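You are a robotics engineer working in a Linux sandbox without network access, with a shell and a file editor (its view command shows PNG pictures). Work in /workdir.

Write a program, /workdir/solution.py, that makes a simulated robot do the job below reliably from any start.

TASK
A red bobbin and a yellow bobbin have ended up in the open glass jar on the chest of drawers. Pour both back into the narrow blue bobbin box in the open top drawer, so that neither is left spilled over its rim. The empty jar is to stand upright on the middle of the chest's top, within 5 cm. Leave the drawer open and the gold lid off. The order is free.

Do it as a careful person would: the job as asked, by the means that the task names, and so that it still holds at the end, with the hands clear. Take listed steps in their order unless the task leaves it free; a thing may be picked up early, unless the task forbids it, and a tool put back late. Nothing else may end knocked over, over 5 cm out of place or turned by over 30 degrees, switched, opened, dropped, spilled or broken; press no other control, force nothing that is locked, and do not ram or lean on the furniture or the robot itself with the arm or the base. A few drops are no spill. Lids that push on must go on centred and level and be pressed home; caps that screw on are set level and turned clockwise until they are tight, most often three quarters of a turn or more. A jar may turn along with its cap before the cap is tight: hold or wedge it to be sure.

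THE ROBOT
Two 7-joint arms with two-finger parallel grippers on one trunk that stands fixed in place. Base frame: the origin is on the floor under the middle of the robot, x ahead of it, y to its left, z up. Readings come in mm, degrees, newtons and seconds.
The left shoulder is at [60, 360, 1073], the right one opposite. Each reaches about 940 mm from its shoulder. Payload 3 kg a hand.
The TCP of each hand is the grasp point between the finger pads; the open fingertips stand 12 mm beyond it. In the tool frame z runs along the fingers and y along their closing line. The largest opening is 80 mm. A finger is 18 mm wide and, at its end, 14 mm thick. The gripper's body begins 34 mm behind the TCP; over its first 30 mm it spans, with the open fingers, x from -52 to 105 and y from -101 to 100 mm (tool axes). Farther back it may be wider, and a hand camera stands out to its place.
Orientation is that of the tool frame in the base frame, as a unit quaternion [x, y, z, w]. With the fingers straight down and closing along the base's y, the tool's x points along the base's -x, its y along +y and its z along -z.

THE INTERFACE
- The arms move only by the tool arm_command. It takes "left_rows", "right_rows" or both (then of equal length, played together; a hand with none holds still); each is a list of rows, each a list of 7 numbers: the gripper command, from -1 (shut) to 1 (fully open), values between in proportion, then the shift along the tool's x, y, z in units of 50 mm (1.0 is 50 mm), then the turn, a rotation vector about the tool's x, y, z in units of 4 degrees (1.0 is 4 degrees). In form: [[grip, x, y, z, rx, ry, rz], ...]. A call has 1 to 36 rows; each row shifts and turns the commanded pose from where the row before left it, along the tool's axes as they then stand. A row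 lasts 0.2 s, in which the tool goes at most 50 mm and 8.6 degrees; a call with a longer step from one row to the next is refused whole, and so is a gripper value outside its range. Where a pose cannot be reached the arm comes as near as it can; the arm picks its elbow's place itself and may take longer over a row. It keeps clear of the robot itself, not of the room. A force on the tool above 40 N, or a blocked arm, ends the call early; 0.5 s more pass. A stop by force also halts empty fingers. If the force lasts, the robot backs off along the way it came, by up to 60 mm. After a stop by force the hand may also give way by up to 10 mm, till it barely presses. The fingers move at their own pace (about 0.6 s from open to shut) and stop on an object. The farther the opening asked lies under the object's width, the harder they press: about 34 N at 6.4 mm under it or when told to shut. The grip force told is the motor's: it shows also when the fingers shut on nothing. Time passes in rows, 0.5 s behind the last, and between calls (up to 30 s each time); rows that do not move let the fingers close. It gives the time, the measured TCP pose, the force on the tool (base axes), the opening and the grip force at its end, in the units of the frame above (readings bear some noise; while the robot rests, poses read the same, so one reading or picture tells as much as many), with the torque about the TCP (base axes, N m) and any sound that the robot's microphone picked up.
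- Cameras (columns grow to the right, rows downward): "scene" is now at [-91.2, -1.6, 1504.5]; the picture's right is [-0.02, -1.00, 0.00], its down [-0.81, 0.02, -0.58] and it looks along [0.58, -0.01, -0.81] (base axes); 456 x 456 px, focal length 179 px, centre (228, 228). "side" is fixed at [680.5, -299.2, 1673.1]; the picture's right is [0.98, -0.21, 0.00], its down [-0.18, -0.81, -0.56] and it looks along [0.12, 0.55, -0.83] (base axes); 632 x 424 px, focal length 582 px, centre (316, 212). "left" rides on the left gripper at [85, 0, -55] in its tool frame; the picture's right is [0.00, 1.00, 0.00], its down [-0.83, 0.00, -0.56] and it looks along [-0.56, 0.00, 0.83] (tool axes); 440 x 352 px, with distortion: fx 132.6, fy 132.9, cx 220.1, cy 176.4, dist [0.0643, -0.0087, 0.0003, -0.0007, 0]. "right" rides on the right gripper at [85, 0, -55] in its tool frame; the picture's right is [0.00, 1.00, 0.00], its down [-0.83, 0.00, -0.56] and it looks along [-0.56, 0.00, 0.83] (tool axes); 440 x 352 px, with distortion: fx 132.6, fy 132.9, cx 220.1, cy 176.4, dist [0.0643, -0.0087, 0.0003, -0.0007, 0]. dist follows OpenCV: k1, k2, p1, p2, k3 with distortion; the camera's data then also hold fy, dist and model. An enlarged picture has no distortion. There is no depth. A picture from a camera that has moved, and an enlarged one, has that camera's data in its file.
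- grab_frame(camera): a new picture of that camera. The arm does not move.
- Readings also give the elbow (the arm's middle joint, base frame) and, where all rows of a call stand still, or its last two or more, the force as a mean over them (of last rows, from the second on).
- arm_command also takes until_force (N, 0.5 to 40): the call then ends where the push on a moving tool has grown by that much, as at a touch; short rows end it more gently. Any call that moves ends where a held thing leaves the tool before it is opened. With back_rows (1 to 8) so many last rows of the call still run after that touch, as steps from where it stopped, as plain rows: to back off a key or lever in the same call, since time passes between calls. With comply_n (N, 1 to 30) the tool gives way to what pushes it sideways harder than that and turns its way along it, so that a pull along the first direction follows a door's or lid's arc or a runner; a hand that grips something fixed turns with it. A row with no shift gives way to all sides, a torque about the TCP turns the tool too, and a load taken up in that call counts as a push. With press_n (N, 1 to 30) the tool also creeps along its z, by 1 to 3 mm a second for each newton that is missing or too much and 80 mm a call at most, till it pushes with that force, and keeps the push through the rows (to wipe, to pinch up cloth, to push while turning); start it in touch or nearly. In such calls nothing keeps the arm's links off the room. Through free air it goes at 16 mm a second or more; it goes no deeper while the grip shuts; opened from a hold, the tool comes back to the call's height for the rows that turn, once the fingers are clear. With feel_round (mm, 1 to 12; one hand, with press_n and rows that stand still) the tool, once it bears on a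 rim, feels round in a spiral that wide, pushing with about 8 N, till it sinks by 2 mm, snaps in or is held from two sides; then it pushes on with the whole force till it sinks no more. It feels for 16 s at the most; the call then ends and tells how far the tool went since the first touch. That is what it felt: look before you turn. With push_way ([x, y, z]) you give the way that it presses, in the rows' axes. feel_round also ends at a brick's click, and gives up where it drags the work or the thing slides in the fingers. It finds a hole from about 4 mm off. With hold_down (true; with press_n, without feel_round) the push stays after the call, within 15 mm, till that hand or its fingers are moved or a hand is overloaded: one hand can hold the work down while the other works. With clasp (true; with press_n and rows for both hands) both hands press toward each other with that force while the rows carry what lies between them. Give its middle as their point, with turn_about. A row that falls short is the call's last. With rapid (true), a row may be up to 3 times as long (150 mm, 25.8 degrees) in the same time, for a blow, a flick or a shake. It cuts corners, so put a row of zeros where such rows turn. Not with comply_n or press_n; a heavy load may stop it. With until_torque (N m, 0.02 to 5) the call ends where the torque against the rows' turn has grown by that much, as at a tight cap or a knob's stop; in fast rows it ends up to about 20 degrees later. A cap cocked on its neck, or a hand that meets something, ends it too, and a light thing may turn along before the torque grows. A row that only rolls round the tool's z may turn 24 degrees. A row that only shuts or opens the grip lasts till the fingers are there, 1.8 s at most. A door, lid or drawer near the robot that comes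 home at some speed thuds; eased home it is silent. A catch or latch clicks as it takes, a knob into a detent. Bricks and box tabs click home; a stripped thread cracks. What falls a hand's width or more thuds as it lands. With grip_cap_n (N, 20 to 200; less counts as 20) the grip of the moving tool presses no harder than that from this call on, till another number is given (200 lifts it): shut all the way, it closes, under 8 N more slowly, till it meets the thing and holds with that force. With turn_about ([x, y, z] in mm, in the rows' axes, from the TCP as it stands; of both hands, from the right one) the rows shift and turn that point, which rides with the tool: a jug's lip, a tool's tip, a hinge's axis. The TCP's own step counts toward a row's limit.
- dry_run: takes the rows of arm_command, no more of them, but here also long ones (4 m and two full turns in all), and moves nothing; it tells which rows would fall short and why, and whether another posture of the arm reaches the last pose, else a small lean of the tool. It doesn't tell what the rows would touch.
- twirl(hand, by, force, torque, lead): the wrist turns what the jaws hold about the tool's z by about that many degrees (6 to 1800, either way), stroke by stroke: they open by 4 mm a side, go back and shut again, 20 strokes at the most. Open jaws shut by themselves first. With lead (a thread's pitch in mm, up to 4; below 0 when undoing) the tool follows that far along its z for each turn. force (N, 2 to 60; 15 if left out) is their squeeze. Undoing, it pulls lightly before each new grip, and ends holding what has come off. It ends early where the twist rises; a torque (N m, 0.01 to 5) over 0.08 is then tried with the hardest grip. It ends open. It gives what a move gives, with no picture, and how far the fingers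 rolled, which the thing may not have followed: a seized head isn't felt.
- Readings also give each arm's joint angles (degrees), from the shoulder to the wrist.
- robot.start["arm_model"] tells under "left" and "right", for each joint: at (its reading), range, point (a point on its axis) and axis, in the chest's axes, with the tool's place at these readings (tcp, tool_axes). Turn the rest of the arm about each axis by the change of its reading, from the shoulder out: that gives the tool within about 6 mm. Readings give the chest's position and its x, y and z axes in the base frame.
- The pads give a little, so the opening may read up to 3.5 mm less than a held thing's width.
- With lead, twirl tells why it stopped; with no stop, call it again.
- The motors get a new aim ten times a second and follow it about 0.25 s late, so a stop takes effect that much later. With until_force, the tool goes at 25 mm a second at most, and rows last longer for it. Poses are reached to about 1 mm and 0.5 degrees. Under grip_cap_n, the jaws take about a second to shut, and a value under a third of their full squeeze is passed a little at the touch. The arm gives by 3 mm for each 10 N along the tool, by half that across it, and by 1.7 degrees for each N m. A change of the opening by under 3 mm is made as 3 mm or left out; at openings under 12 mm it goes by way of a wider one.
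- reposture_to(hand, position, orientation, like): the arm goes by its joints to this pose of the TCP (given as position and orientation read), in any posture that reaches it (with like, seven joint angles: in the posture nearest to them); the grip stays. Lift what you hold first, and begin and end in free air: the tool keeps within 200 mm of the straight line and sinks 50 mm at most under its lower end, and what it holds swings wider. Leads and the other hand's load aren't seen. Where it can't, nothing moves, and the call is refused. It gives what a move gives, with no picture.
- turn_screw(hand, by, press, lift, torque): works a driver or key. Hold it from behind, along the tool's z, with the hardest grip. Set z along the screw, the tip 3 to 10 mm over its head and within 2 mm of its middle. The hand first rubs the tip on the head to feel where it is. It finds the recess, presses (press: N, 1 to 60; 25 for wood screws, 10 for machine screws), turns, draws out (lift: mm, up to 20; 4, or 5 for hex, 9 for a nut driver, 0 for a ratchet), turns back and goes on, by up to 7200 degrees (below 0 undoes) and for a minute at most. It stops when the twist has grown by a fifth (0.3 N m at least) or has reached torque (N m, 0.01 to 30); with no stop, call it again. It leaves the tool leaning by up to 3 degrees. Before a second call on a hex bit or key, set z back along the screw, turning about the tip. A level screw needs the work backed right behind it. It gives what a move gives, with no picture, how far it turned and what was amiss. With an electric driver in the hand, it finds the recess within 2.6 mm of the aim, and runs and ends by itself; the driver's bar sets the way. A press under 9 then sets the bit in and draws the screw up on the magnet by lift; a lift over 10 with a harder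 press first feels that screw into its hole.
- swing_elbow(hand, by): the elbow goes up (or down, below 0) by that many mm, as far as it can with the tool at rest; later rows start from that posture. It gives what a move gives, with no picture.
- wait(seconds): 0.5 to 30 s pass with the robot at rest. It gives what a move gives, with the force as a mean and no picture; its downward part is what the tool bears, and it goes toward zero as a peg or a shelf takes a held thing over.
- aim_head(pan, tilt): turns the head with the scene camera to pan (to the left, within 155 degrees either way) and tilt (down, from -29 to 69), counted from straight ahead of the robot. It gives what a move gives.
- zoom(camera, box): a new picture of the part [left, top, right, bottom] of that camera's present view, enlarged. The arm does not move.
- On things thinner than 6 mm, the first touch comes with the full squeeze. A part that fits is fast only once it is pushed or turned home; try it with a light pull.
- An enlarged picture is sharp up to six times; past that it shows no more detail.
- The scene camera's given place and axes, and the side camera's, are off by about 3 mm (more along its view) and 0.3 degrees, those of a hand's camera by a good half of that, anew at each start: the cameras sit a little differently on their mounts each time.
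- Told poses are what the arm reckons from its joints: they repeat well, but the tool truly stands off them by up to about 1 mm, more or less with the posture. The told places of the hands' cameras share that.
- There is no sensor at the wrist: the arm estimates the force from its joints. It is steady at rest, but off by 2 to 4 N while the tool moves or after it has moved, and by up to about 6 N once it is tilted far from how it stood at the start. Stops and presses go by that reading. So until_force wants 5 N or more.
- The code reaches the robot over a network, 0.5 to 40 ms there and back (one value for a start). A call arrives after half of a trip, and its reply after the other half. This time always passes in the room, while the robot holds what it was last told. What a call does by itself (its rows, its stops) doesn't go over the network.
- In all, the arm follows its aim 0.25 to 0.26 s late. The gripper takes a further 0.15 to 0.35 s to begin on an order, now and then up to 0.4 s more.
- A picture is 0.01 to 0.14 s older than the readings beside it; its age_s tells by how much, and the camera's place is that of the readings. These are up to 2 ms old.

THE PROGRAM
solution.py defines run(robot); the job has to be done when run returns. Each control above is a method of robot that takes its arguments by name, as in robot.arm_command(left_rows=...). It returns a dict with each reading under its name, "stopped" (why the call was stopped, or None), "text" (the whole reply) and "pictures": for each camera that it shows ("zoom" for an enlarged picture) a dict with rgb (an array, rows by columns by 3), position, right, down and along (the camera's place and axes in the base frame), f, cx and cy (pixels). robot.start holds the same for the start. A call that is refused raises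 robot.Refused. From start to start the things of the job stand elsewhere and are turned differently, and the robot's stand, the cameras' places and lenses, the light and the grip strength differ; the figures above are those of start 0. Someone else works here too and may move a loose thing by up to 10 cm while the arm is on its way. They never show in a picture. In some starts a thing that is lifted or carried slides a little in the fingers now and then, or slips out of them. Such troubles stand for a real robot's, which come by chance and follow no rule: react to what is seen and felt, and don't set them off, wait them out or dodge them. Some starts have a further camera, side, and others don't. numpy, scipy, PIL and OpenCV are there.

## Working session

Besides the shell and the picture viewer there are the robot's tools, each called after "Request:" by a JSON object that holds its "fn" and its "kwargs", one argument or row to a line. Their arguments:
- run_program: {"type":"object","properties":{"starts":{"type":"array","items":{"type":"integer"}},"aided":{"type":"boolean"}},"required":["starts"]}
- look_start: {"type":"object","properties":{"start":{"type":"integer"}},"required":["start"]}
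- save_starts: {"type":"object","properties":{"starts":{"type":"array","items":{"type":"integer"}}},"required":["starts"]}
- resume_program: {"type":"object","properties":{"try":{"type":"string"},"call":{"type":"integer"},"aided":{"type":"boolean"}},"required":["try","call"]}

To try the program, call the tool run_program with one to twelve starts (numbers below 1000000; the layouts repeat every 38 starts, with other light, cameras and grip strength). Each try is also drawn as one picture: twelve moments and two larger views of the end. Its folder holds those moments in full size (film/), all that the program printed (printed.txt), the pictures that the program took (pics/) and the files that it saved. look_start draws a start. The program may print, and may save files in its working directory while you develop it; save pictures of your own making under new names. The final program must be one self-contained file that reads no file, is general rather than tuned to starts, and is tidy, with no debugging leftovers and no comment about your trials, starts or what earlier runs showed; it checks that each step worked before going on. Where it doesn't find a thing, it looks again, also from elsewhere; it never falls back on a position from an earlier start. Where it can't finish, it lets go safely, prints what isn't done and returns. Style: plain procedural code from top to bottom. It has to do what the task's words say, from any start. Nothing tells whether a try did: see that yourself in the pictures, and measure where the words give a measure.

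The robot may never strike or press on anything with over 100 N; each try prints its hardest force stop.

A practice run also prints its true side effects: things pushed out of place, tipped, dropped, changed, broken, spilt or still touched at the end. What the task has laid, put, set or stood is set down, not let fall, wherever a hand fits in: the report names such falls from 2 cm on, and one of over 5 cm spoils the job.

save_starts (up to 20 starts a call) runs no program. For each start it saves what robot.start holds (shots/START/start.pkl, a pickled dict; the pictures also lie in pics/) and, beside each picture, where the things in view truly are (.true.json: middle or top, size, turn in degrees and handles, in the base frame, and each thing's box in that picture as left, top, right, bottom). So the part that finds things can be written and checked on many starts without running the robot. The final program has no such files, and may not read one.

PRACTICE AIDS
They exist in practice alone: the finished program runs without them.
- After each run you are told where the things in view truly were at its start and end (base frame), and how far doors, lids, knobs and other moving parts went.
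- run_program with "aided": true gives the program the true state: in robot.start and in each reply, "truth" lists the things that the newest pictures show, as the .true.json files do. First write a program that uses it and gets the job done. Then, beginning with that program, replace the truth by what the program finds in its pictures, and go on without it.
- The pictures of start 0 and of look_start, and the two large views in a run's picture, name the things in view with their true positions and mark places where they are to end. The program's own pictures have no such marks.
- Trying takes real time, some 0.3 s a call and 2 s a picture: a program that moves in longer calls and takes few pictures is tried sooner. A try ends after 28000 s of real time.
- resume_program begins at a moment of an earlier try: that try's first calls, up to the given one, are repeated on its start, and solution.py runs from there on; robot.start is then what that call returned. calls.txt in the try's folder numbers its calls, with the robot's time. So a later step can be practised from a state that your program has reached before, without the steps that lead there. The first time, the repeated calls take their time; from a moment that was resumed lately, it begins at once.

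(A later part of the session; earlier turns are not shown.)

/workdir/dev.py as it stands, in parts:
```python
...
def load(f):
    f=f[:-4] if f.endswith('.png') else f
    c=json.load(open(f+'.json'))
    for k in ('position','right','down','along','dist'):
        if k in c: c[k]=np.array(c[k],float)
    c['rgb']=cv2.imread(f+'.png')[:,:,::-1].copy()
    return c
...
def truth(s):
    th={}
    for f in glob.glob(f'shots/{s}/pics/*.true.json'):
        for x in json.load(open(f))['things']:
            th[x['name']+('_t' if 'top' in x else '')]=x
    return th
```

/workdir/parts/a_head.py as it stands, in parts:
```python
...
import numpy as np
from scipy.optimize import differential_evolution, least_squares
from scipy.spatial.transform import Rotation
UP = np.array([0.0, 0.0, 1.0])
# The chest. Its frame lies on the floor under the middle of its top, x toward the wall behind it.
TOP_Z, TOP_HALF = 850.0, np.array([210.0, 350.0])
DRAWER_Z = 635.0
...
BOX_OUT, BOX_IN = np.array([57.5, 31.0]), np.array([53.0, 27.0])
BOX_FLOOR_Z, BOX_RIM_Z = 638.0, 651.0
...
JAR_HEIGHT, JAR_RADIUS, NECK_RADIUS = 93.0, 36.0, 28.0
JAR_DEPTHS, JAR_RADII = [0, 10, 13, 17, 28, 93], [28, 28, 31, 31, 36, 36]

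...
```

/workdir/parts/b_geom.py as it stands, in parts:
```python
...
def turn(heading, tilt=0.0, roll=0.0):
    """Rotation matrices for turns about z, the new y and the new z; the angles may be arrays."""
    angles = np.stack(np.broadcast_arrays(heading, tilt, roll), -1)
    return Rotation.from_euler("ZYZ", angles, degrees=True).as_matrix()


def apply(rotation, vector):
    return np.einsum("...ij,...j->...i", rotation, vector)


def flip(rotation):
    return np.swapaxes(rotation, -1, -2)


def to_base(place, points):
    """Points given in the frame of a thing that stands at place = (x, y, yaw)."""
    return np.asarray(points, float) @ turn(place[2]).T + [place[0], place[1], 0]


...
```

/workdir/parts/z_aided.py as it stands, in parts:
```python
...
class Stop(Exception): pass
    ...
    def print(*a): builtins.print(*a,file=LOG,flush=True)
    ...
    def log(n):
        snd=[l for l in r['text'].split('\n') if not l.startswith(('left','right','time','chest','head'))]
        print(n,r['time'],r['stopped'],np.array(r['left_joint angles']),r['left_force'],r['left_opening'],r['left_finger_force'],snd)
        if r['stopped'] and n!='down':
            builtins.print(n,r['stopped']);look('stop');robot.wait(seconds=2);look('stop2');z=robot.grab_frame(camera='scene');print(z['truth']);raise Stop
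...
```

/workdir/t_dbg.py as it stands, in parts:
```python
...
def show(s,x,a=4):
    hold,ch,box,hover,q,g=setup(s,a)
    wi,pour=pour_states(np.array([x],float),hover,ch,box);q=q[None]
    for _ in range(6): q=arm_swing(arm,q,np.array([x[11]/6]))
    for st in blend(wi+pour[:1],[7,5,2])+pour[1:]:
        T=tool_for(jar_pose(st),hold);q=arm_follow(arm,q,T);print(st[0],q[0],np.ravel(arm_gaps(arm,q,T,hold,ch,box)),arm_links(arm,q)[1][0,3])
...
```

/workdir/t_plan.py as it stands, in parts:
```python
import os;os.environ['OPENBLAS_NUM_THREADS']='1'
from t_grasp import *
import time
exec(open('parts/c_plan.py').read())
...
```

View /workdir/v/m.png

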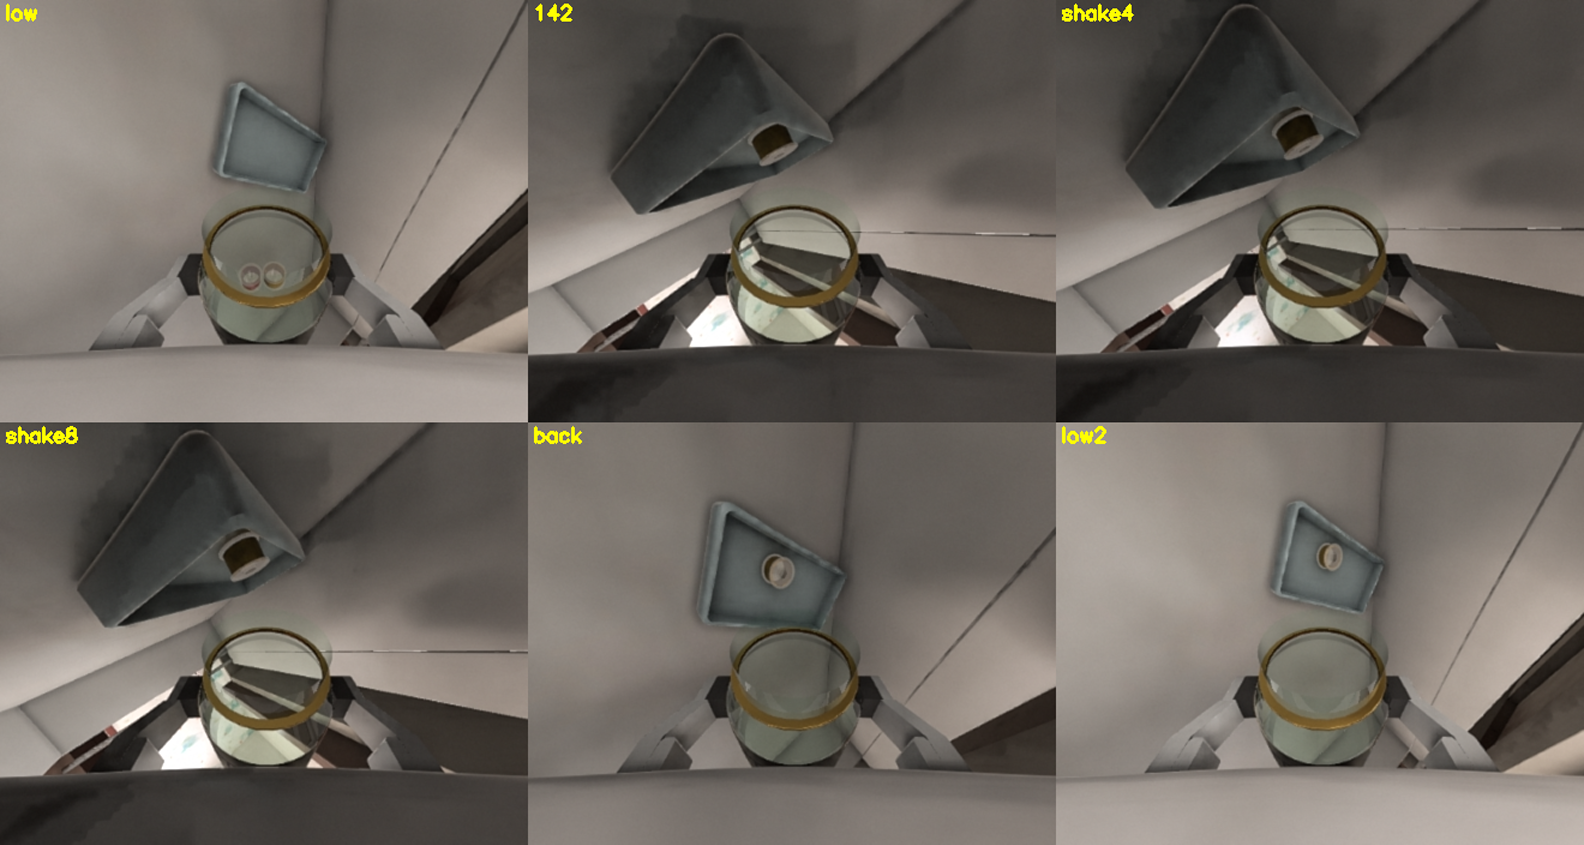

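```bash
which gcc cc g++ clang tcc rustc go node as ld; python -c "
import pkgutil;print(sorted(m.name for m in pkgutil.iter_modules() if 'site-packages' in str(m.module_finder) or 'dist-packages' in str(m.module_finder)))"; cd /workdir; python - <<'E'
import json
print(json.dumps(json.load(open('shots/3/pics/000_side.true.json')))[:1800])
E
```

```text
['OpenGL', 'PIL', 'absl', 'etils', 'fsspec', 'glfw', 'importlib_resources', 'mujoco', 'numpy', 'scipy', 'typing_extensions', 'zipp']
{"time_s": 0.0, "things": [{"name": "button jar", "centre": [700.0, 82.0, 896.0], "size": [72.0, 72.0, 93.0], "yaw": -90.0, "tilt": 0, "foot_top_z": [850.0, 943.0], "box": [322, 324, 371, 392]}, {"name": "bobbin box", "top": [500.0, 356.0, 638.0], "size": [106.0, 54.0], "yaw": 129.0}, {"name": "cloth chest top", "top": [798.0, 270.0, 850.0], "size": [688.0, 408.0], "yaw": -90.0}, {"name": "thread bobbin", "centre": [700.0, 95.0, 860.0], "size": [20.0, 20.0, 12.0], "yaw": -90.0, "tilt": 0, "foot_top_z": [854.0, 865.0], "box": [340, 354, 354, 369]}, {"name": "bobbin box", "centre": [500.0, 356.0, 643.0], "size": [115.0, 62.0, 16.0], "yaw": 129.0, "tilt": 0, "foot_top_z": [635.0, 651.0], "box": [249, 264, 293, 314]}, {"name": "thread bobbin", "centre": [700.0, 69.0, 860.0], "size": [20.0, 20.0, 12.0], "yaw": -90.0, "tilt": 0, "foot_top_z": [854.0, 865.0], "box": [337, 369, 351, 384]}, {"name": "jar lid", "centre": [800.0, -38.0, 857.0], "size": [61.0, 61.0, 15.0], "yaw": -90.0, "tilt": 0, "foot_top_z": [850.0, 865.0]}]}which: no gcc in (/usr/local/sbin:/usr/local/bin:/usr/sbin:/usr/bin:/sbin:/bin)
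which: no cc in (/usr/local/sbin:/usr/local/bin:/usr/sbin:/usr/bin:/sbin:/bin)
which: no g++ in (/usr/local/sbin:/usr/local/bin:/usr/sbin:/usr/bin:/sbin:/bin)
which: no clang in (/usr/local/sbin:/usr/local/bin:/usr/sbin:/usr/bin:/sbin:/bin)
which: no tcc in (/usr/local/sbin:/usr/local/bin:/usr/sbin:/usr/bin:/sbin:/bin)
which: no rustc in (/usr/local/sbin:/usr/local/bin:/usr/sbin:/usr/bin:/sbin:/bin)
which: no go in (/usr/local/sbin:/usr/local/bin:/usr/sbin:/usr/bin:/sbin:/bin)
which: no node in (/usr/local/sbin:/usr/local/bin:/usr/sbin:/usr/bin:/sbin:/bin)
which: no as in (/usr/local/sbin:/usr/local/bin:/usr/sbin:/usr/bin:/sbin:/bin)
which: no ld in (/usr/local/sbin:/usr/local/bin:/usr/sbin:/usr/bin:/sbin:/bin)
```

```bash
cd /workdir; cat > sur.py <<'E'
"""my own surrogate of jar, two bobbins and box, from measured sizes"""
import numpy as np,mujoco
from scipy.spatial.transform import Rotation as Ro
def model(rng):
    N=int(rng.choice([12,16,20]));mu=rng.uniform(.3,.38);mub=rng.uniform(.35,.7)
    rn=rng.uniform(23,24.5);d1=rng.uniform(14,17);d2=d1+rng.uniform(12,15)
    prof=[(0,rn),(d1,rn),(d2,32.7),(89,32.7)]
    g=''
    for (da,ra),(db,rb) in zip(prof,prof[1:]):
        L=np.hypot(db-da,rb-ra);sl=np.arctan2(rb-ra,db-da)
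        for k in range(N):
            a=2*np.pi*(k+.5)/N;R=Ro.from_euler('ZY',[a,-sl]);c=Ro.from_euler('Z',a).apply([(ra+rb)/2,0,-(da+db)/2])+R.apply([1.8,0,0])
            g+=f'<geom type="box" size="0.0018 {max(ra,rb)*np.tan(np.pi/N)*1.05e-3} {L/2e3}" pos="{" ".join(map(str,c/1e3))}" quat="{" ".join(map(str,R.as_quat(scalar_first=True)))}" friction="{mu} .005 .0001" contype="2" conaffinity="1"/>'
    g+=f'<geom type="cylinder" size=".036 .002" pos="0 0 -.091" friction="{mu}" contype="2" conaffinity="1"/>'
    bx=''.join(f'<geom type="box" size="{s}" pos="{p}" friction="{mub}" contype="2" conaffinity="1"/>' for s,p in[('.0575 .031 .002','0 0 .637'),('.0575 .002 .008','0 .029 .643'),('.0575 .002 .008','0 -.029 .643'),('.002 .031 .008','.055 0 .643'),('.002 .031 .008','-.055 0 .643')])
    roll=10**rng.uniform(-4.7,-3.9)
    bob=''.join(f'<body><freejoint/><geom type="cylinder" size=".01 .006" mass=".002" friction="{mu} .001 {roll}" condim="6" contype="1" conaffinity="3"/></body>' for _ in range(2))
    js=[('slide','1 0 0'),('slide','0 1 0'),('slide','0 0 1'),('hinge','0 0 1'),('hinge','0 1 0'),('hinge','0 0 1')]
    J=''.join(f'<joint name="j{i}" type="{t}" axis="{a}" armature="10"/>' for i,(t,a) in enumerate(js))
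    w=rng.uniform(14,20)
    A=''.join(f'<position joint="j{i}" kp="{10*w*w}" kv="{20*w}"/>' for i in range(6))
    xml=f'''<mujoco><option timestep=".002" cone="elliptic" impratio="{rng.choice([3,10])}" integrator="implicitfast"><flag multiccd="enable"/></option>
<default><geom solref="{rng.uniform(.004,.01)} {rng.uniform(.6,1)}" solimp=".95 .99 .001"/></default><worldbody><geom type="plane" size="1 1 .1" pos="0 0 .635" contype="2" conaffinity="1"/>{bx}
<body gravcomp="1"><inertial mass=".1" pos="0 0 0" diaginertia="1e-4 1e-4 1e-4"/>{J}{g}</body>{bob}</worldbody><actuator>{A}</actuator></mujoco>'''
    return mujoco.MjModel.from_xml_string(xml)
def q_of(s):
    R=Ro.from_euler('ZY',s[3:5],degrees=True).as_matrix()
    return np.r_[(s[:3]-28*R[:,0])/1e3,np.radians(s[3:6])]
def trial(rows,seed,err=1.5):
    """rows: jar states (lip xyz in box frame, heading, tilt, roll), 0.2 s apart"""
    rng=np.random.default_rng(seed);m=model(rng);d=mujoco.MjData(m)
    rows=np.array(rows,float)+np.r_[rng.normal(0,err,2),rng.normal(0,.7),0,rng.normal(0,1),0]
    q=q_of(rows[0]);d.qpos[:6]=q;d.ctrl[:]=q
    R=Ro.from_euler('ZYZ',rows[0][3:5].tolist()+[0],degrees=True);a0=rng.normal(0,.1)
    for k,sg in enumerate((-1,1)):
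        a=a0+sg*.48
        d.qpos[6+7*k:9+7*k]=q[:3]+R.apply([.0222*np.cos(a),.0222*np.sin(a),-.0828]);d.qpos[9+7*k:13+7*k]=(R*Ro.from_euler('Z',rng.uniform(0,6))).as_quat(scalar_first=True)
    mujoco.mj_step(m,d,100);out=[None,None]
    Q=[q_of(s) for s in rows]
    for i in range(1,len(rows)):
        for f in (.125,.25,.375,.5,.625,.75,.875,1):
            d.ctrl[:]=Q[i-1]+(Q[i]-Q[i-1])*f;mujoco.mj_step(m,d,12 if f*8%2 else 13)
        for k in (0,1):
            if out[k] is None and d.qpos[8+7*k]<.6535:
                p=Ro.from_euler('ZYZ',d.qpos[3:6]).inv().apply(d.qpos[6+7*k:9+7*k]-d.qpos[:3])
                if p[2]>0: out[k]=i
    mujoco.mj_step(m,d,300)
    res=[]
    for k in (0,1):
        p=d.qpos[6+7*k:9+7*k]*1e3;pj=Ro.from_euler('ZYZ',d.qpos[3:6]).inv().apply(p-d.qpos[:3]*1e3)
        if pj[2]<0 and np.hypot(*pj[:2])<33 and pj[2]>-90: c='jar'
        elif abs(p[0])>53 or abs(p[1])>27: c='out'
        elif p[2]>653.5: c='high'
        else: c='ok'
        res.append((c,p,None if out[k] is None else rows[out[k]][4],out[k]))
    return res
def seg(rows,goal,n):
    a=np.array(rows[-1],float);rows+=[a+(np.array(goal,float)-a)*k/n for k in range(1,n+1)]
def _t(a): return trial(*a)
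def stats(name,rows,n=200,s0=0):
    import multiprocessing as mp
    with mp.Pool(2) as P: R=P.map(_t,[(rows,s0+i) for i in range(n)],chunksize=5)
    c=lambda k:100*np.mean([any(b[0]==k for b in r) for r in R])
    T=np.array([sorted([b[2] or 180 for b in r]) for r in R]);st=np.mean([b[1][2]>647.5 for r in R for b in r if b[0]=='ok'])
    print(f"{name:40s} out {c('out'):4.1f} high {c('high'):4.1f} jar {c('jar'):4.1f} | stand {st:.2f} first {np.percentile(T[:,0],[10,50,90]).round()} second {np.percentile(T[:,1],[10,50,90]).round()}",flush=True)
    return R
E
cat > t_s1.py <<'E'
from sur import *
import time
def base(h=0,a0=-18,a1=-18,y=0,z=(664,658,652,646,647.5,650),rate=1.5,shake=(5,),a2=None,top=142):
    T=(90,100,110,120,130,top);rows=[]
    for t,zz in zip(T,z):
        s=[a0+(a1-a0)*np.interp(t,[118,top],[0,1]),y,zz,h,t,0]
        if not rows: rows.append(s)
        else: seg(rows,s,int(np.ceil((t-rows[-1][4])/(3 if t==100 else rate))))
    seg(rows,rows[-1],3);S=np.array(rows[-1]);d=np.r_[np.cos(np.radians(h)),np.sin(np.radians(h)),0,0,0,0]
    for amp in shake:
        for k in range(3): rows+=[S+amp*d,S-amp*d]
    seg(rows,S,1);seg(rows,S,3);seg(rows,S+[0,0,25,0,-10,0],3);seg(rows,S+[0,0,35,0,-40,0],4)
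    return rows
if __name__=='__main__':
    t=time.time()
    stats('base',base(),100);print(time.time()-t)
    stats('noshake',base(shake=()),100)
    stats('h60',base(h=60,y=-11,z=(662,658,654,650,654,662)),100)
E
python t_s1.py
```

```text
base                                     out  0.0 high  0.0 jar 97.0 | stand 0.71 first [180. 180. 180.] second [180. 180. 180.]
48.750157594680786
noshake                                  out  0.0 high  0.0 jar 99.0 | stand 0.75 first [180. 180. 180.] second [180. 180. 180.]
h60                                      out  0.0 high  0.0 jar 94.0 | stand 0.77 first [180. 180. 180.] second [180. 180. 180.]
```

```bash
cd /workdir; cat > t_s0.py <<'E'
from t_s1 import *
np.set_printoptions(precision=1,suppress=True)
for seed in range(6):
    rows=base()
    for n in (12,19,26,34,45):
        r=trial(rows[:n],seed);s=np.array(rows[n-1]);q=q_of(s)
        print(seed,s[4],[(b[0],Ro.from_euler('ZYZ',q[3:]).inv().apply(b[1]-q[:3]*1e3)) for b in r])
E
python t_s0.py | head -30
```

```text
0 110.0 [('jar', array([ 21.3, -12.3, -83. ])), ('jar', array([ 23.9,   7.5, -83. ]))]
0 120.0 [('jar', array([ 19.6, -12.9, -28.1])), ('jar', array([ 21.4,   9.1, -29.2]))]
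0 130.0 [('jar', array([ 19.5, -12.9, -27.8])), ('jar', array([ 21.4,   9.1, -28.8]))]
0 142.0 [('jar', array([ 19.2, -12.9, -27.1])), ('jar', array([ 21.1,   9.2, -28.2]))]
0 142.0 [('jar', array([ 19. , -12.8, -26.8])), ('jar', array([ 21. ,   9.4, -27.9]))]
1 110.0 [('jar', array([ 20.7, -10.1, -82.5])), ('jar', array([ 21.9,   9.9, -82.5]))]
1 120.0 [('jar', array([ 18.6, -11.2, -24.5])), ('jar', array([ 19.3,  11.8, -24.7]))]
1 130.0 [('jar', array([ 18.5, -11.3, -24.5])), ('jar', array([ 19.3,  11.7, -24.6]))]
1 142.0 [('jar', array([ 18.3, -11.3, -24.3])), ('jar', array([ 19.2,  11.7, -24.4]))]
1 142.0 [('jar', array([ 16.4, -12.5, -23. ])), ('jar', array([ 18.8,  10.5, -22.9]))]
2 110.0 [('jar', array([ 21.7,  -9.6, -81.4])), ('jar', array([ 20.8,  10.4, -81.4]))]
2 120.0 [('jar', array([ 18.6, -12.1, -26.1])), ('jar', array([ 16.3,  10.5, -23.7]))]
2 130.0 [('jar', array([ 18.3, -12.2, -26.3])), ('jar', array([ 16.1,  10.5, -23.8]))]
2 142.0 [('jar', array([ 18.1, -12.2, -26.4])), ('jar', array([ 15.9,  10.5, -24. ]))]
2 142.0 [('jar', array([ 18. , -12.2, -26.4])), ('jar', array([ 15.8,  10.5, -23.9]))]
3 110.0 [('jar', array([ 20.4, -12.6, -82.4])), ('jar', array([ 22.6,   7.2, -82.3]))]
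3 120.0 [('jar', array([ 17.2, -11.6, -22. ])), ('jar', array([ 19.2,  10.6, -25.3]))]
3 130.0 [('jar', array([ 17.1, -11.6, -22. ])), ('jar', array([ 19.2,  10.6, -25.2]))]
3 142.0 [('jar', array([ 16.8, -11.6, -21.7])), ('jar', array([ 19. ,  10.9, -24.7]))]
3 142.0 [('jar', array([ 16.4, -11.4, -21.3])), ('jar', array([ 17.6,  11.4, -23.3]))]
4 110.0 [('jar', array([ 18. , -10.3, -82.3])), ('jar', array([ 20.8,   9.5, -82.3]))]
4 120.0 [('jar', array([ 17.2, -10.8, -26.6])), ('jar', array([ 18.7,  11.9, -26.5]))]
4 130.0 [('jar', array([ 17.2, -10.8, -26.6])), ('jar', array([ 18.7,  11.9, -26.5]))]
4 142.0 [('jar', array([ 17.1, -10.8, -26.7])), ('jar', array([ 18.7,  11.9, -26.6]))]
4 142.0 [('jar', array([ 17.1, -10.7, -26.7])), ('jar', array([ 18.7,  12. , -26.5]))]
5 110.0 [('jar', array([ 18.8, -11.5, -81.5])), ('jar', array([ 18.4,   8.5, -81.6]))]
5 120.0 [('jar', array([ 15.6, -13. , -24.2])), ('jar', array([ 15.1,   8.3, -22.9]))]
5 130.0 [('jar', array([ 17.6, -14. , -23.5])), ('jar', array([ 17.1,   8.8, -21.9]))]
5 142.0 [('jar', array([ 17.4, -14.1, -23.4])), ('jar', array([ 16.9,   8.8, -21.8]))]
5 142.0 [('jar', array([ 17.4, -14. , -23.4])), ('jar', array([ 16.8,   8.9, -21.7]))]
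```

```bash
cd /workdir; python - <<'E'
s=open('sur.py').read()
s=s.replace("def model(rng):","import os\nOPT=dict(ccd='enable',cone='elliptic',sl=(24,27),mu=(.3,.33),ref=(.004,.01),N=[12,16,20])\ndef model(rng):")
s=s.replace("N=int(rng.choice([12,16,20]));mu=rng.uniform(.3,.38)","N=int(rng.choice(OPT['N']));mu=rng.uniform(*OPT['mu'])")
s=s.replace("d1=rng.uniform(14,17);d2=d1+rng.uniform(12,15)","d1=rng.uniform(13,15);d2=d1+(32.7-rn)/np.tan(np.radians(rng.uniform(*OPT['sl'])))")
s=s.replace('cone="elliptic"','cone="{OPT["cone"]}"').replace('multiccd="enable"','multiccd="{OPT["ccd"]}"').replace("rng.uniform(.004,.01)","rng.uniform(*OPT['ref'])")
open('sur.py','w').write(s)
E
cat > t_s0.py <<'E'
from t_s1 import *
import sur
for o in (dict(),dict(ccd='disable'),dict(cone='pyramidal'),dict(ref=(.015,.02)),dict(ccd='disable',ref=(.004,.005))):
    old=dict(OPT);OPT.update(o);stats(str(o),base(shake=()),40);OPT.update(old)
E
time python t_s0.py; python -c "import mujoco;print(mujoco.__version__)"
```

```text
{}                                       out  0.0 high  0.0 jar 87.5 | stand 0.36 first [143. 180. 180.] second [143. 180. 180.]
{'ccd': 'disable'}                       out  0.0 high  0.0 jar 30.0 | stand 0.45 first [125. 135. 180.] second [131. 140. 180.]
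{'cone': 'pyramidal'}                    out  0.0 high  0.0 jar  0.0 | stand 0.66 first [115. 117. 133.] second [125. 130. 137.]
{'ref': (0.015, 0.02)}                   out  0.0 high  0.0 jar 97.5 | stand 1.00 first [180. 180. 180.] second [180. 180. 180.]
{'ccd': 'disable', 'ref': (0.004, 0.005)} out  0.0 high  0.0 jar 62.5 | stand 0.60 first [134. 180. 180.] second [136. 180. 180.]
3.10.0
real	0m56.563s
user	1m48.021s
sys	0m0.150s
```

```bash
cd /workdir; cat > t_s0.py <<'E'
from t_s1 import *
import sur
for o in (dict(cone='pyramidal'),dict(cone='pyramidal',ccd='disable',ref=(.004,.006)),dict(ccd='disable',sl=(22,25))):
    old=dict(OPT);OPT.update(o);print(o)
    stats('along',base(),100)
    stats('s20',base(h=-63,a0=33,a1=16,y=11.6,z=(661,657,654,650,654,662)),100)
    stats('s5',base(h=-29,a0=-25,a1=-32,y=6.5,z=(665,660,654,649,654,667)),100)
    OPT.update(old)
E
time python t_s0.py
```

```text
{'cone': 'pyramidal'}
along                                    out  0.0 high  1.0 jar  0.0 | stand 0.65 first [115. 117. 133.] second [124. 130. 137.]
s20                                      out  3.0 high  4.0 jar  0.0 | stand 0.60 first [114. 127. 139.] second [125. 133. 141.]
s5                                       out  0.0 high  2.0 jar  0.0 | stand 0.62 first [118. 127. 138.] second [126. 133. 140.]
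{'cone': 'pyramidal', 'ccd': 'disable', 'ref': (0.004, 0.006)}
along                                    out  0.0 high  0.0 jar  0.0 | stand 0.52 first [120. 128. 133.] second [125. 129. 134.]
s20                                      out  0.0 high  0.0 jar  0.0 | stand 0.60 first [124. 131. 135.] second [128. 132. 136.]
s5                                       out  0.0 high  0.0 jar  0.0 | stand 0.54 first [121. 130. 135.] second [128. 132. 136.]
{'ccd': 'disable', 'sl': (22, 25)}
along                                    out  0.0 high  0.0 jar 27.0 | stand 0.51 first [125. 136. 180.] second [129. 139. 180.]
s20                                      out  0.0 high  0.0 jar 27.0 | stand 0.76 first [125. 137. 180.] second [129. 139. 180.]
s5                                       out  0.0 high  0.0 jar 22.0 | stand 0.55 first [124. 135. 180.] second [128. 137. 180.]
real	2m24.249s
user	4m40.214s
sys	0m0.350s
```

```bash
cd /workdir; python - <<'E'
s=open('sur.py').read()
s=s.replace("OPT=dict(ccd='enable',cone='elliptic',","OPT=dict(ccd='enable',cone='pyramidal',damp=(.6,1),flange=False,roll=(-4.7,-3.9),mub=(.35,.7),")
s=s.replace("rng.uniform(.6,1)","rng.uniform(*OPT['damp'])").replace("rng.uniform(-4.7,-3.9)","rng.uniform(*OPT['roll'])").replace("mub=rng.uniform(.35,.7)","mub=rng.uniform(*OPT['mub'])")
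s=s.replace("    js=[(","""    if OPT['flange']:
        at=f'friction="{mu} .001 {roll}" condim="6" contype="1" conaffinity="3"'
        bob=f'<body><freejoint/><geom type="cylinder" size=".01 .0007" pos="0 0 .0052" mass=".0003" {at}/><geom type="cylinder" size=".01 .0007" pos="0 0 -.0052" mass=".0003" {at}/><geom type="cylinder" size=".0085 .0045" mass=".0012" {at}/></body>'*2
    js=[(""")
s=s.replace("""    print(f"{name""","""    L=np.array([np.linalg.norm(b[1][:2]-rows[b[3]][:2]) for r in R for b in r if b[3] and b[0]=='ok'] or [0])
    print(f"{name""").replace("""| stand {st:.2f}""","""| run {np.percentile(L,[10,50,90]).round()} stand {st:.2f}""").replace("{name:40s}","{name:24s}")
open('sur.py','w').write(s)
E
cat > t_real.py <<'E'
import glob,re,numpy as np
L=[]
for f in sorted(glob.glob('runs/006_*/log.txt')+glob.glob('runs/008_*/log.txt')):
    T=open(f).read().split('\n');x=np.array(re.findall(r'-?[\d.]+',[l for l in T if l.startswith('[[')][0].split(']]')[0]),float)
    l=[l for l in T if l.startswith(('    back','    low2'))]
    if not l: continue
    for m in re.findall(r"'B', (?:array\()?\[([^\]]*)\]",l[-1]):
        p=np.array(m.split(','),float);L.append((np.linalg.norm(p[:2]-x[5:7]),p[2]>647))
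L=np.array(L);print(len(L),np.percentile(L[:,0],[10,50,90]),L[:,1].mean())
E
python t_real.py
cat > t_s0.py <<'E'
from t_s1 import *
import sur
for o in (dict(),dict(damp=(.3,.6),roll=(-5.3,-4.5)),dict(flange=True,roll=(-5.3,-4.5),ref=(.004,.006)),dict(flange=True,damp=(.3,.6),ref=(.004,.006))):
    old=dict(OPT);OPT.update(o);print(o)
    stats('along',base(),60)
    stats('s20',base(h=-63,a0=33,a1=16,y=11.6,z=(661,657,654,650,654,662)),60)
    OPT.update(old)
E
time python t_s0.py
```

```text
33 [18.82615566 34.83633161 57.78790185] 0.3939393939393939
{}
along                    out  0.0 high  1.7 jar  0.0 | run [20. 33. 60.] stand 0.64 first [115. 118. 133.] second [124. 129. 138.]
s20                      out  1.7 high  5.0 jar  0.0 | run [11. 28. 35.] stand 0.63 first [113. 127. 140.] second [125. 132. 141.]
{'damp': (0.3, 0.6), 'roll': (-5.3, -4.5)}
along                    out  6.7 high  0.0 jar  0.0 | run [23. 37. 60.] stand 0.62 first [113. 120. 127.] second [122. 130. 135.]
s20                      out 10.0 high  0.0 jar  0.0 | run [12. 26. 35.] stand 0.59 first [113. 123. 131.] second [126. 131. 136.]
{'flange': True, 'roll': (-5.3, -4.5), 'ref': (0.004, 0.006)}
along                    out  0.0 high  0.0 jar  0.0 | run [19. 42. 61.] stand 0.72 first [112. 116. 125.] second [125. 129. 138.]
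s20                      out  0.0 high  6.7 jar  0.0 | run [13. 25. 35.] stand 0.59 first [115. 123. 138.] second [125. 130. 141.]
{'flange': True, 'damp': (0.3, 0.6), 'ref': (0.004, 0.006)}
along                    out 11.7 high  0.0 jar  0.0 | run [19. 42. 60.] stand 0.61 first [111. 117. 124.] second [122. 128. 133.]
s20                      out 15.0 high  3.3 jar  0.0 | run [13. 25. 34.] stand 0.56 first [110. 120. 130.] second [120. 127. 136.]
real	1m53.829s
user	3m39.324s
sys	0m0.261s
```

```bash
cd /workdir; python - <<'E'
s=open('sur.py').read()
s=s.replace("damp=(.6,1),flange=False,roll=(-4.7,-3.9)","damp=(.4,1),flange=.5,roll=(-5.2,-4)").replace("if OPT['flange']:","if rng.random()<OPT['flange']:").replace("ref=(.004,.01)","ref=(.004,.008)")
open('sur.py','w').write(s)
E
cat > t_s2.py <<'E'
from sur import *
def pour(h=0,A=((110,-18),(142,-18)),y=0,Z=((90,664),(120,646),(130,647),(142,650)),rate=1.5,top=142,shake=None,end=(5,5,5),zadd=0):
    """shake=(from tilt, amplitude, direction): a tremble laid over the tilt"""
    A=np.array(A,float);Z=np.array(Z,float);T=[90,93,96,100]
    while T[-1]<top: T.append(min(top,T[-1]+(rate(T[-1]) if callable(rate) else rate)))
    d=np.r_[np.cos(np.radians(h)),np.sin(np.radians(h)),0,0,0,0]
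    rows=[np.array([np.interp(t,*A.T),y,np.interp(t,*Z.T)+zadd,h,t,0]) for t in T]
    S=rows[-1].copy()
    if shake: rows=[r+(shake[1]*(-1)**k*(d if len(shake)<3 else np.array(shake[2])) if r[4]>=shake[0] else 0) for k,r in enumerate(rows)]
    seg(rows,S,3)
    for amp in end: rows+=[S+amp*d,S-amp*d]
    seg(rows,S,1);seg(rows,S,3);seg(rows,S+[0,0,25,0,-10,0],3);seg(rows,S+[0,0,35,0,-40,0],4)
    return rows
if __name__=='__main__':
    n=240
    stats('base',pour(),n)
    stats('back-35',pour(A=((110,-35),(142,-35))),n)
    stats('drift 5..-35',pour(A=((118,5),(138,-35))),n)
    stats('low 643',pour(zadd=-3),n)
    stats('high +10',pour(zadd=10),n)
    stats('slow .6',pour(rate=.6),n)
    stats('fast 6',pour(rate=6),n)
    stats('tremble 100,4',pour(rate=.8,shake=(100,4)),n)
E
time python t_s2.py
```

```text
base                     out  0.4 high  0.0 jar  0.0 | run [20. 40. 61.] stand 0.72 first [113. 117. 131.] second [125. 129. 137.]
back-35                  out  0.4 high  0.8 jar  0.0 | run [19. 38. 77.] stand 0.66 first [113. 117. 132.] second [124. 129. 137.]
drift 5..-35             out  1.2 high  0.4 jar  0.0 | run [21. 36. 49.] stand 0.68 first [113. 117. 131.] second [125. 129. 136.]
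low 643                  out  0.0 high  2.1 jar  0.0 | run [19. 37. 61.] stand 0.71 first [113. 118. 131.] second [125. 130. 138.]
high +10                 out  0.8 high  0.0 jar  0.0 | run [20. 41. 61.] stand 0.65 first [113. 119. 134.] second [125. 130. 138.]
slow .6                  out  0.4 high  1.7 jar  0.0 | run [18. 36. 61.] stand 0.64 first [111. 120. 129.] second [122. 127. 133.]
fast 6                   out  0.4 high  0.0 jar  0.0 | run [21. 43. 61.] stand 0.70 first [124. 129. 135.] second [129. 131. 142.]
tremble 100,4            out  0.4 high  0.8 jar  0.0 | run [18. 35. 60.] stand 0.66 first [112. 120. 128.] second [122. 127. 133.]
real	8m27.646s
user	16m33.883s
sys	0m0.560s
```

```bash
cd /workdir; cat > t_s3.py <<'E'
from t_s2 import *
n=300
Zl=((90,664),(120,648),(130,648),(142,650));Zh=((90,664),(120,650),(130,654),(142,663))
for h,y in ((25,-7),(45,-10),(65,-12),(90,-13)):
    stats(f'h{h} low',pour(h=h,y=y,Z=Zl),n)
    stats(f'h{h} high',pour(h=h,y=y,Z=Zh),n)
    stats(f'h{h} low drift',pour(h=h,y=y,Z=Zl,A=((116,10),(138,-30))),n)
    stats(f'h{h} low fast',pour(h=h,y=y,Z=Zl,rate=6),n)
    stats(f'h{h} low tremble',pour(h=h,y=y,Z=Zl,rate=1,shake=(104,4)),n)
E
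nohup python t_s3.py > v/s3.txt 2>&1 &
echo
```

```text
(no output)
```

```bash
cd /workdir; cat > parts/d_vision.py <<'E'
# ---------------------------------------------------------------- seeing

def tinted(picture):
    """The picture with two maps of colour that don't depend on brightness: warm and gold."""
    red, green, blue = np.moveaxis(np.log(cv2.GaussianBlur(np.float32(picture["rgb"]), (0, 0), 0.7) + 12), -1, 0)
    return {**picture, "position": np.array(picture["position"]), "warm": red - (green + blue) / 2, "gold": green - blue}


def sample(view, tint, points):
    """The tint where each point shows in the view; nan where it doesn't show."""
    x, y, z = np.moveaxis((points - view["position"]) @ np.transpose([view["right"], view["down"], view["along"]]), -1, 0)
    x, y = x / np.maximum(z, 1e-3), y / np.maximum(z, 1e-3)
    k1, k2 = view.get("dist", [0, 0])[:2]
    square = np.minimum(x * x + y * y, 4)
    stretch = 1 + k1 * square + k2 * square ** 2
    pixels = [view["cy"] - 0.5 + view.get("fy", view["f"]) * y * stretch, view["cx"] - 0.5 + view["f"] * x * stretch]
    return map_coordinates(view[tint], pixels, order=1, cval=np.nan)


def unit(vectors):
    return vectors / np.linalg.norm(vectors, axis=-1, keepdims=True)


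def contrast(difference, full):
    """The mean of differences in tint, each as a share of a full one; what doesn't show counts as none."""
    return np.tanh(np.nan_to_num(difference) / full).mean(-1)


def search(score, middle, spans, steps, rounds=5):
    """The numbers with the best score within spans of the middle, and that score; coarse to fine."""
    middle, spans, steps = (np.array(numbers, float) for numbers in (middle, spans, steps))
    for _ in range(rounds + 1):
        lines = [np.linspace(-span, span, 1 + 2 * round(span / step)) for span, step in zip(spans, steps)]
        grid = middle + np.stack(np.meshgrid(*lines), -1).reshape(-1, len(middle))
        scores = np.concatenate([score(part) for part in np.array_split(grid, 1 + len(grid) // 2000)])
        middle, spans, steps = grid[scores.argmax()], np.minimum(spans, steps), steps / 2
    return middle, scores.max()


def block_score(view, places, half, low, high, width, full):
    """How much warmer (full < 0: cooler) than its surround an upright block is at each place (x, y, yaw)."""
    share = np.linspace(-0.85, 0.85, 12)
    corners = np.vstack([np.c_[share, np.ones(12)], np.c_[np.ones(12), share]])
    corners = np.c_[np.vstack([corners, -corners]), np.zeros(48)]
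    axes = flip(turn(places[:, 2]))
    points = np.c_[places[:, :2], np.zeros(len(places))][:, None] + corners * [*half, 0] @ axes
    outward = np.trunc(corners) @ axes
    points[..., 2] = np.where(((view["position"] - points) * outward).sum(-1) > 0, low, high)
    across = width * unit(np.cross(np.cross(UP, outward), view["position"] - points))
    return contrast(sample(view, "warm", points - across) - sample(view, "warm", points + across), full)


def ring_score(view, mouths, axes):
    """How well the jar's gold ring shows for each pose of the jar."""
    radial = turn(np.arange(0, 360, 10.0))[:, :, 0]
    points = mouths[:, None] + (RING_RADIUS * radial - RING_DEPTH * UP) @ flip(axes)
    across = unit(np.cross(np.cross(UP, radial) @ flip(axes), view["position"] - points))
    tint = [sample(view, "gold", points + offset * across) for offset in (-6, -1, 1, 6)]
    return contrast((tint[1] + tint[2]) / 2 - np.maximum(tint[0], tint[3]), 0.4)


def find_chest(view):
    rough, _ = search(lambda places: block_score(view, places, TOP_HALF, TOP_UNDER_Z, TOP_Z, 16, 0.2),
                      (880, 290, 0), (200, 180, 12), (20, 20, 4), rounds=1)
    return search(lambda places: block_score(view, places, TOP_HALF, TOP_UNDER_Z, TOP_Z, 4, 0.2), rough, (16, 16, 3), (4, 4, 1))


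def find_box(view, middle, spans):
    rough, _ = search(lambda places: block_score(view, places, BOX_OUT, DRAWER_Z, BOX_RIM_Z, 9, -0.12),
                      (*middle[:2], 0), (*spans, 84), (12, 12, 14), rounds=1)
    return search(lambda places: block_score(view, places, BOX_OUT, DRAWER_Z, BOX_RIM_Z, 2, -0.12), rough, (9, 9, 9), (3, 3, 3))


def find_jar(view, middle, spans):
    def score(spots):
        return ring_score(view, np.c_[spots, np.full(len(spots), TOP_Z + JAR_HEIGHT)], np.eye(3))
    return search(score, middle[:2], spans, (3, 3), rounds=3)
E
cat > t_env.py <<'E'
import numpy as np,pickle,glob,json,re,time
from scipy.ndimage import map_coordinates
exec(''.join(open(f'parts/{p}.py').read() for p in ('a_head','b_geom','c_plan','d_vision','e_move')))
from dev import load,truth
np.set_printoptions(precision=2,suppress=True,linewidth=200)
def named(T): return {x['name']+('_t' if 'top' in x else ''):x for x in T}
def data(pat,names=None):
    for f in sorted(glob.glob(f'runs/{pat}_start*/data.pkl')):
        for d in pickle.load(open(f,'rb')):
            if names is None or d['name'] in names: d['run']=f.split('/')[1];d['t']=named(d['truth']);yield d
def wrap(a): return (a+90)%180-90
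E
python - <<'E'
s=open('/workdir/parts/a_head.py').read()
s=s.replace("from scipy.optimize import differential_evolution, least_squares","from scipy.ndimage import map_coordinates\nfrom scipy.optimize import differential_evolution")
s=s.replace("TOP_Z, TOP_HALF = 850.0,","TOP_Z, TOP_UNDER_Z, TOP_HALF = 850.0, 828.0,")
s=s.replace("JAR_DEPTHS,","RING_DEPTH, RING_RADIUS = 13.5, 29.5\nJAR_DEPTHS,")
open('/workdir/parts/a_head.py','w').write(s)
E
cat > t_v1.py <<'E'
from t_env import *
import sys
cam=sys.argv[1]
for s in range(38):
    v=tinted(load(f'shots/{s}/pics/000_{cam}.png'));t=truth(s);t0=time.time()
    c,sc=find_chest(v);b,sb=find_box(v,to_base(c,[-315,0,0]),(150,270));j,sj=find_jar(v,c,(185,325))
    e=b-np.r_[t['bobbin box']['centre'][:2],t['bobbin box']['yaw']];e[2]=wrap(e[2])
    print(s,(c-np.r_[t['cloth chest top_t']['top'][:2],0]).round(1),round(sc,2),'box',e.round(1),round(sb,2),'jar',(j-t['button jar']['centre'][:2]).round(1),round(sj,2),round(time.time()-t0,1))
E
python t_v1.py left
```

```text
0 [-0.2  7.5  0. ] 0.39 box [-0.7  2.4  0.4] 0.26 jar [-4.1 -3.9] 0.04 0.9
1 [4.5 1.4 0.3] 0.39 box [ 2.2 -1.8 -1.7] 0.28 jar [  23.8 -123.9] 0.02 0.8
2 [ 1.6 -0.5  0.2] 0.38 box [ 1.9 -0.3 -0.8] 0.31 jar [ 2.6 -1.2] 0.05 0.8
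3 [1.9 2.1 0.2] 0.33 box [ 1.7 -0.8 -0.7] 0.2 jar [127.9 278.1] 0.02 0.9
4 [ 2.   2.4 -0.2] 0.39 box [ 0.8 -1.5  0.2] 0.28 jar [ 3.4 -7.8] 0.02 0.9
5 [ 3.9 -2.9 -0. ] 0.36 box [2.8 0.7 0.8] 0.27 jar [-49.8 -38.2] 0.08 1.1
6 [ 4.6 -8.6 -0. ] 0.32 box [ 0.5 -0.3 -0.2] 0.22 jar [ 2.1 -7.5] 0.02 1.0
7 [ 2.9 -3.1 -0.9] 0.28 box [ 1.9 -2.8  0.9] 0.21 jar [ 25.8 -68.9] 0.04 1.1
8 [6.2 2.2 0.1] 0.35 box [3.6 1.6 1.1] 0.24 jar [ 4.6 -3. ] 0.06 1.1
9 [-0.6  4.9 -0.1] 0.31 box [-0.7  0.2  1.4] 0.25 jar [ 1.7 -6.4] 0.04 1.1
10 [ 1.2 -4.5 -0.5] 0.31 box [ 1.4 -0.6  0.6] 0.24 jar [ 21.6 -74.1] 0.09 1.1
11 [ 1.9 -5.   0.2] 0.41 box [3.1 2.3 0.1] 0.3 jar [ 2.2 -3.5] 0.07 0.9
12 [ 6.5  2.5 -0.1] 0.4 box [ 4.6 -0.9  0.2] 0.25 jar [  21.4 -155.9] 0.03 1.1
13 [1.1 1.2 0. ] 0.36 box [-0.2 -0.3  0.5] 0.29 jar [ 3.3 -9.9] 0.01 1.1
14 [ 4.4  2.2 -0.1] 0.41 box [-0.6  1.4  0.5] 0.27 jar [-43.8 -46.7] 0.08 1.2
15 [ 2.   2.6 -0.3] 0.46 box [ 0.9 -2.5 -1.5] 0.34 jar [49.6 10. ] 0.02 1.0
16 [2.  1.  0.1] 0.33 box [-2.2 -4.4  0.3] 0.26 jar [  64.5 -161.1] 0.03 1.0
17 [ 3.4 -5.8  0.4] 0.31 box [1.2 0.5 1.3] 0.28 jar [-0.1  3.7] 0.05 1.0
18 [ 0.1  3.2 -0.2] 0.43 box [-0.1  0.4  1.4] 0.26 jar [ -52.6 -111.5] 0.02 1.1
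19 [ 2.1 -9.1  0.3] 0.3 box [-0.7  1.5  2.2] 0.22 jar [ 5.1 -6.1] 0.01 1.0
20 [-1.4  5.4  0. ] 0.37 box [-0.6  0.6  2.3] 0.26 jar [-2.2 -4.7] 0.04 1.1
21 [-1.9  6.2 -0.5] 0.34 box [-3.3 -0.7 -1.1] 0.24 jar [ 8.4 51.4] 0.02 0.9
22 [4.1 1.1 0.3] 0.38 box [ 0.6 -1.1  2.2] 0.26 jar [-37.2 -54.5] 0.02 0.9
23 [ 1.9  1.6 -0.1] 0.26 box [-0.3 -0.5 -1. ] 0.22 jar [ 20.3 -42.4] 0.03 1.0
24 [ 2.8 -8.8  0.7] 0.34 box [ 1.  -0.5  2.1] 0.24 jar [ 23.  -70.4] 0.12 1.2
25 [  5.1 -11.    0.1] 0.36 box [3.3 2.2 0.3] 0.26 jar [ 1.3 10.1] 0.04 1.0
26 [ 2.   5.8 -0.4] 0.39 box [0.6 3.5 0.1] 0.26 jar [-1.1 -4.2] 0.04 1.1
27 [ 6.8 -8.9  0.7] 0.28 box [3.2 2.  0.2] 0.19 jar [-67.2 -37.8] 0.0 1.2
28 [ 8.5  1.6 -0.6] 0.43 box [ 2.9 -0.5 -0.4] 0.29 jar [150.5 161.9] 0.01 1.1
29 [ 4.1 -3.5  0.1] 0.4 box [ 1.9 -0.7 -0.2] 0.29 jar [-0.8 -4.9] 0.04 1.2
30 [ 4.1  3.  -0.1] 0.35 box [ 1.5 -0.5 -0.6] 0.24 jar [26.3 50.8] 0.01 1.2
31 [ 3.5 -5.  -0.1] 0.31 box [-0.4 -0.3  0.6] 0.26 jar [ 1.6 -6.9] 0.01 1.2
32 [ 7.2  5.5 -0.2] 0.4 box [ 2.1  2.2 -0.2] 0.23 jar [ 2.8 -3.5] 0.03 1.3
33 [ 3.8 -3.  -0.5] 0.36 box [ 1.6 -1.9  0.4] 0.25 jar [-54.9 -46.6] 0.03 1.0
34 [ 2.8 -6.6  0.4] 0.35 box [ 1.6 -2.   0.2] 0.3 jar [-13.4 -31.7] 0.07 1.3
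35 [ 0.4  3.2 -0.4] 0.38 box [-0.9 -1.1  0. ] 0.26 jar [  -6.  -156.2] 0.02 1.2
36 [1.8 4.  0.2] 0.35 box [2.4 2.  0.5] 0.23 jar [-18.9 -52.5] 0.01 1.2
37 [-0.2 -8.8  0.2] 0.35 box [-1.7 -0.  -0.2] 0.28 jar [-16.6 -24.9] 0.03 1.1
```

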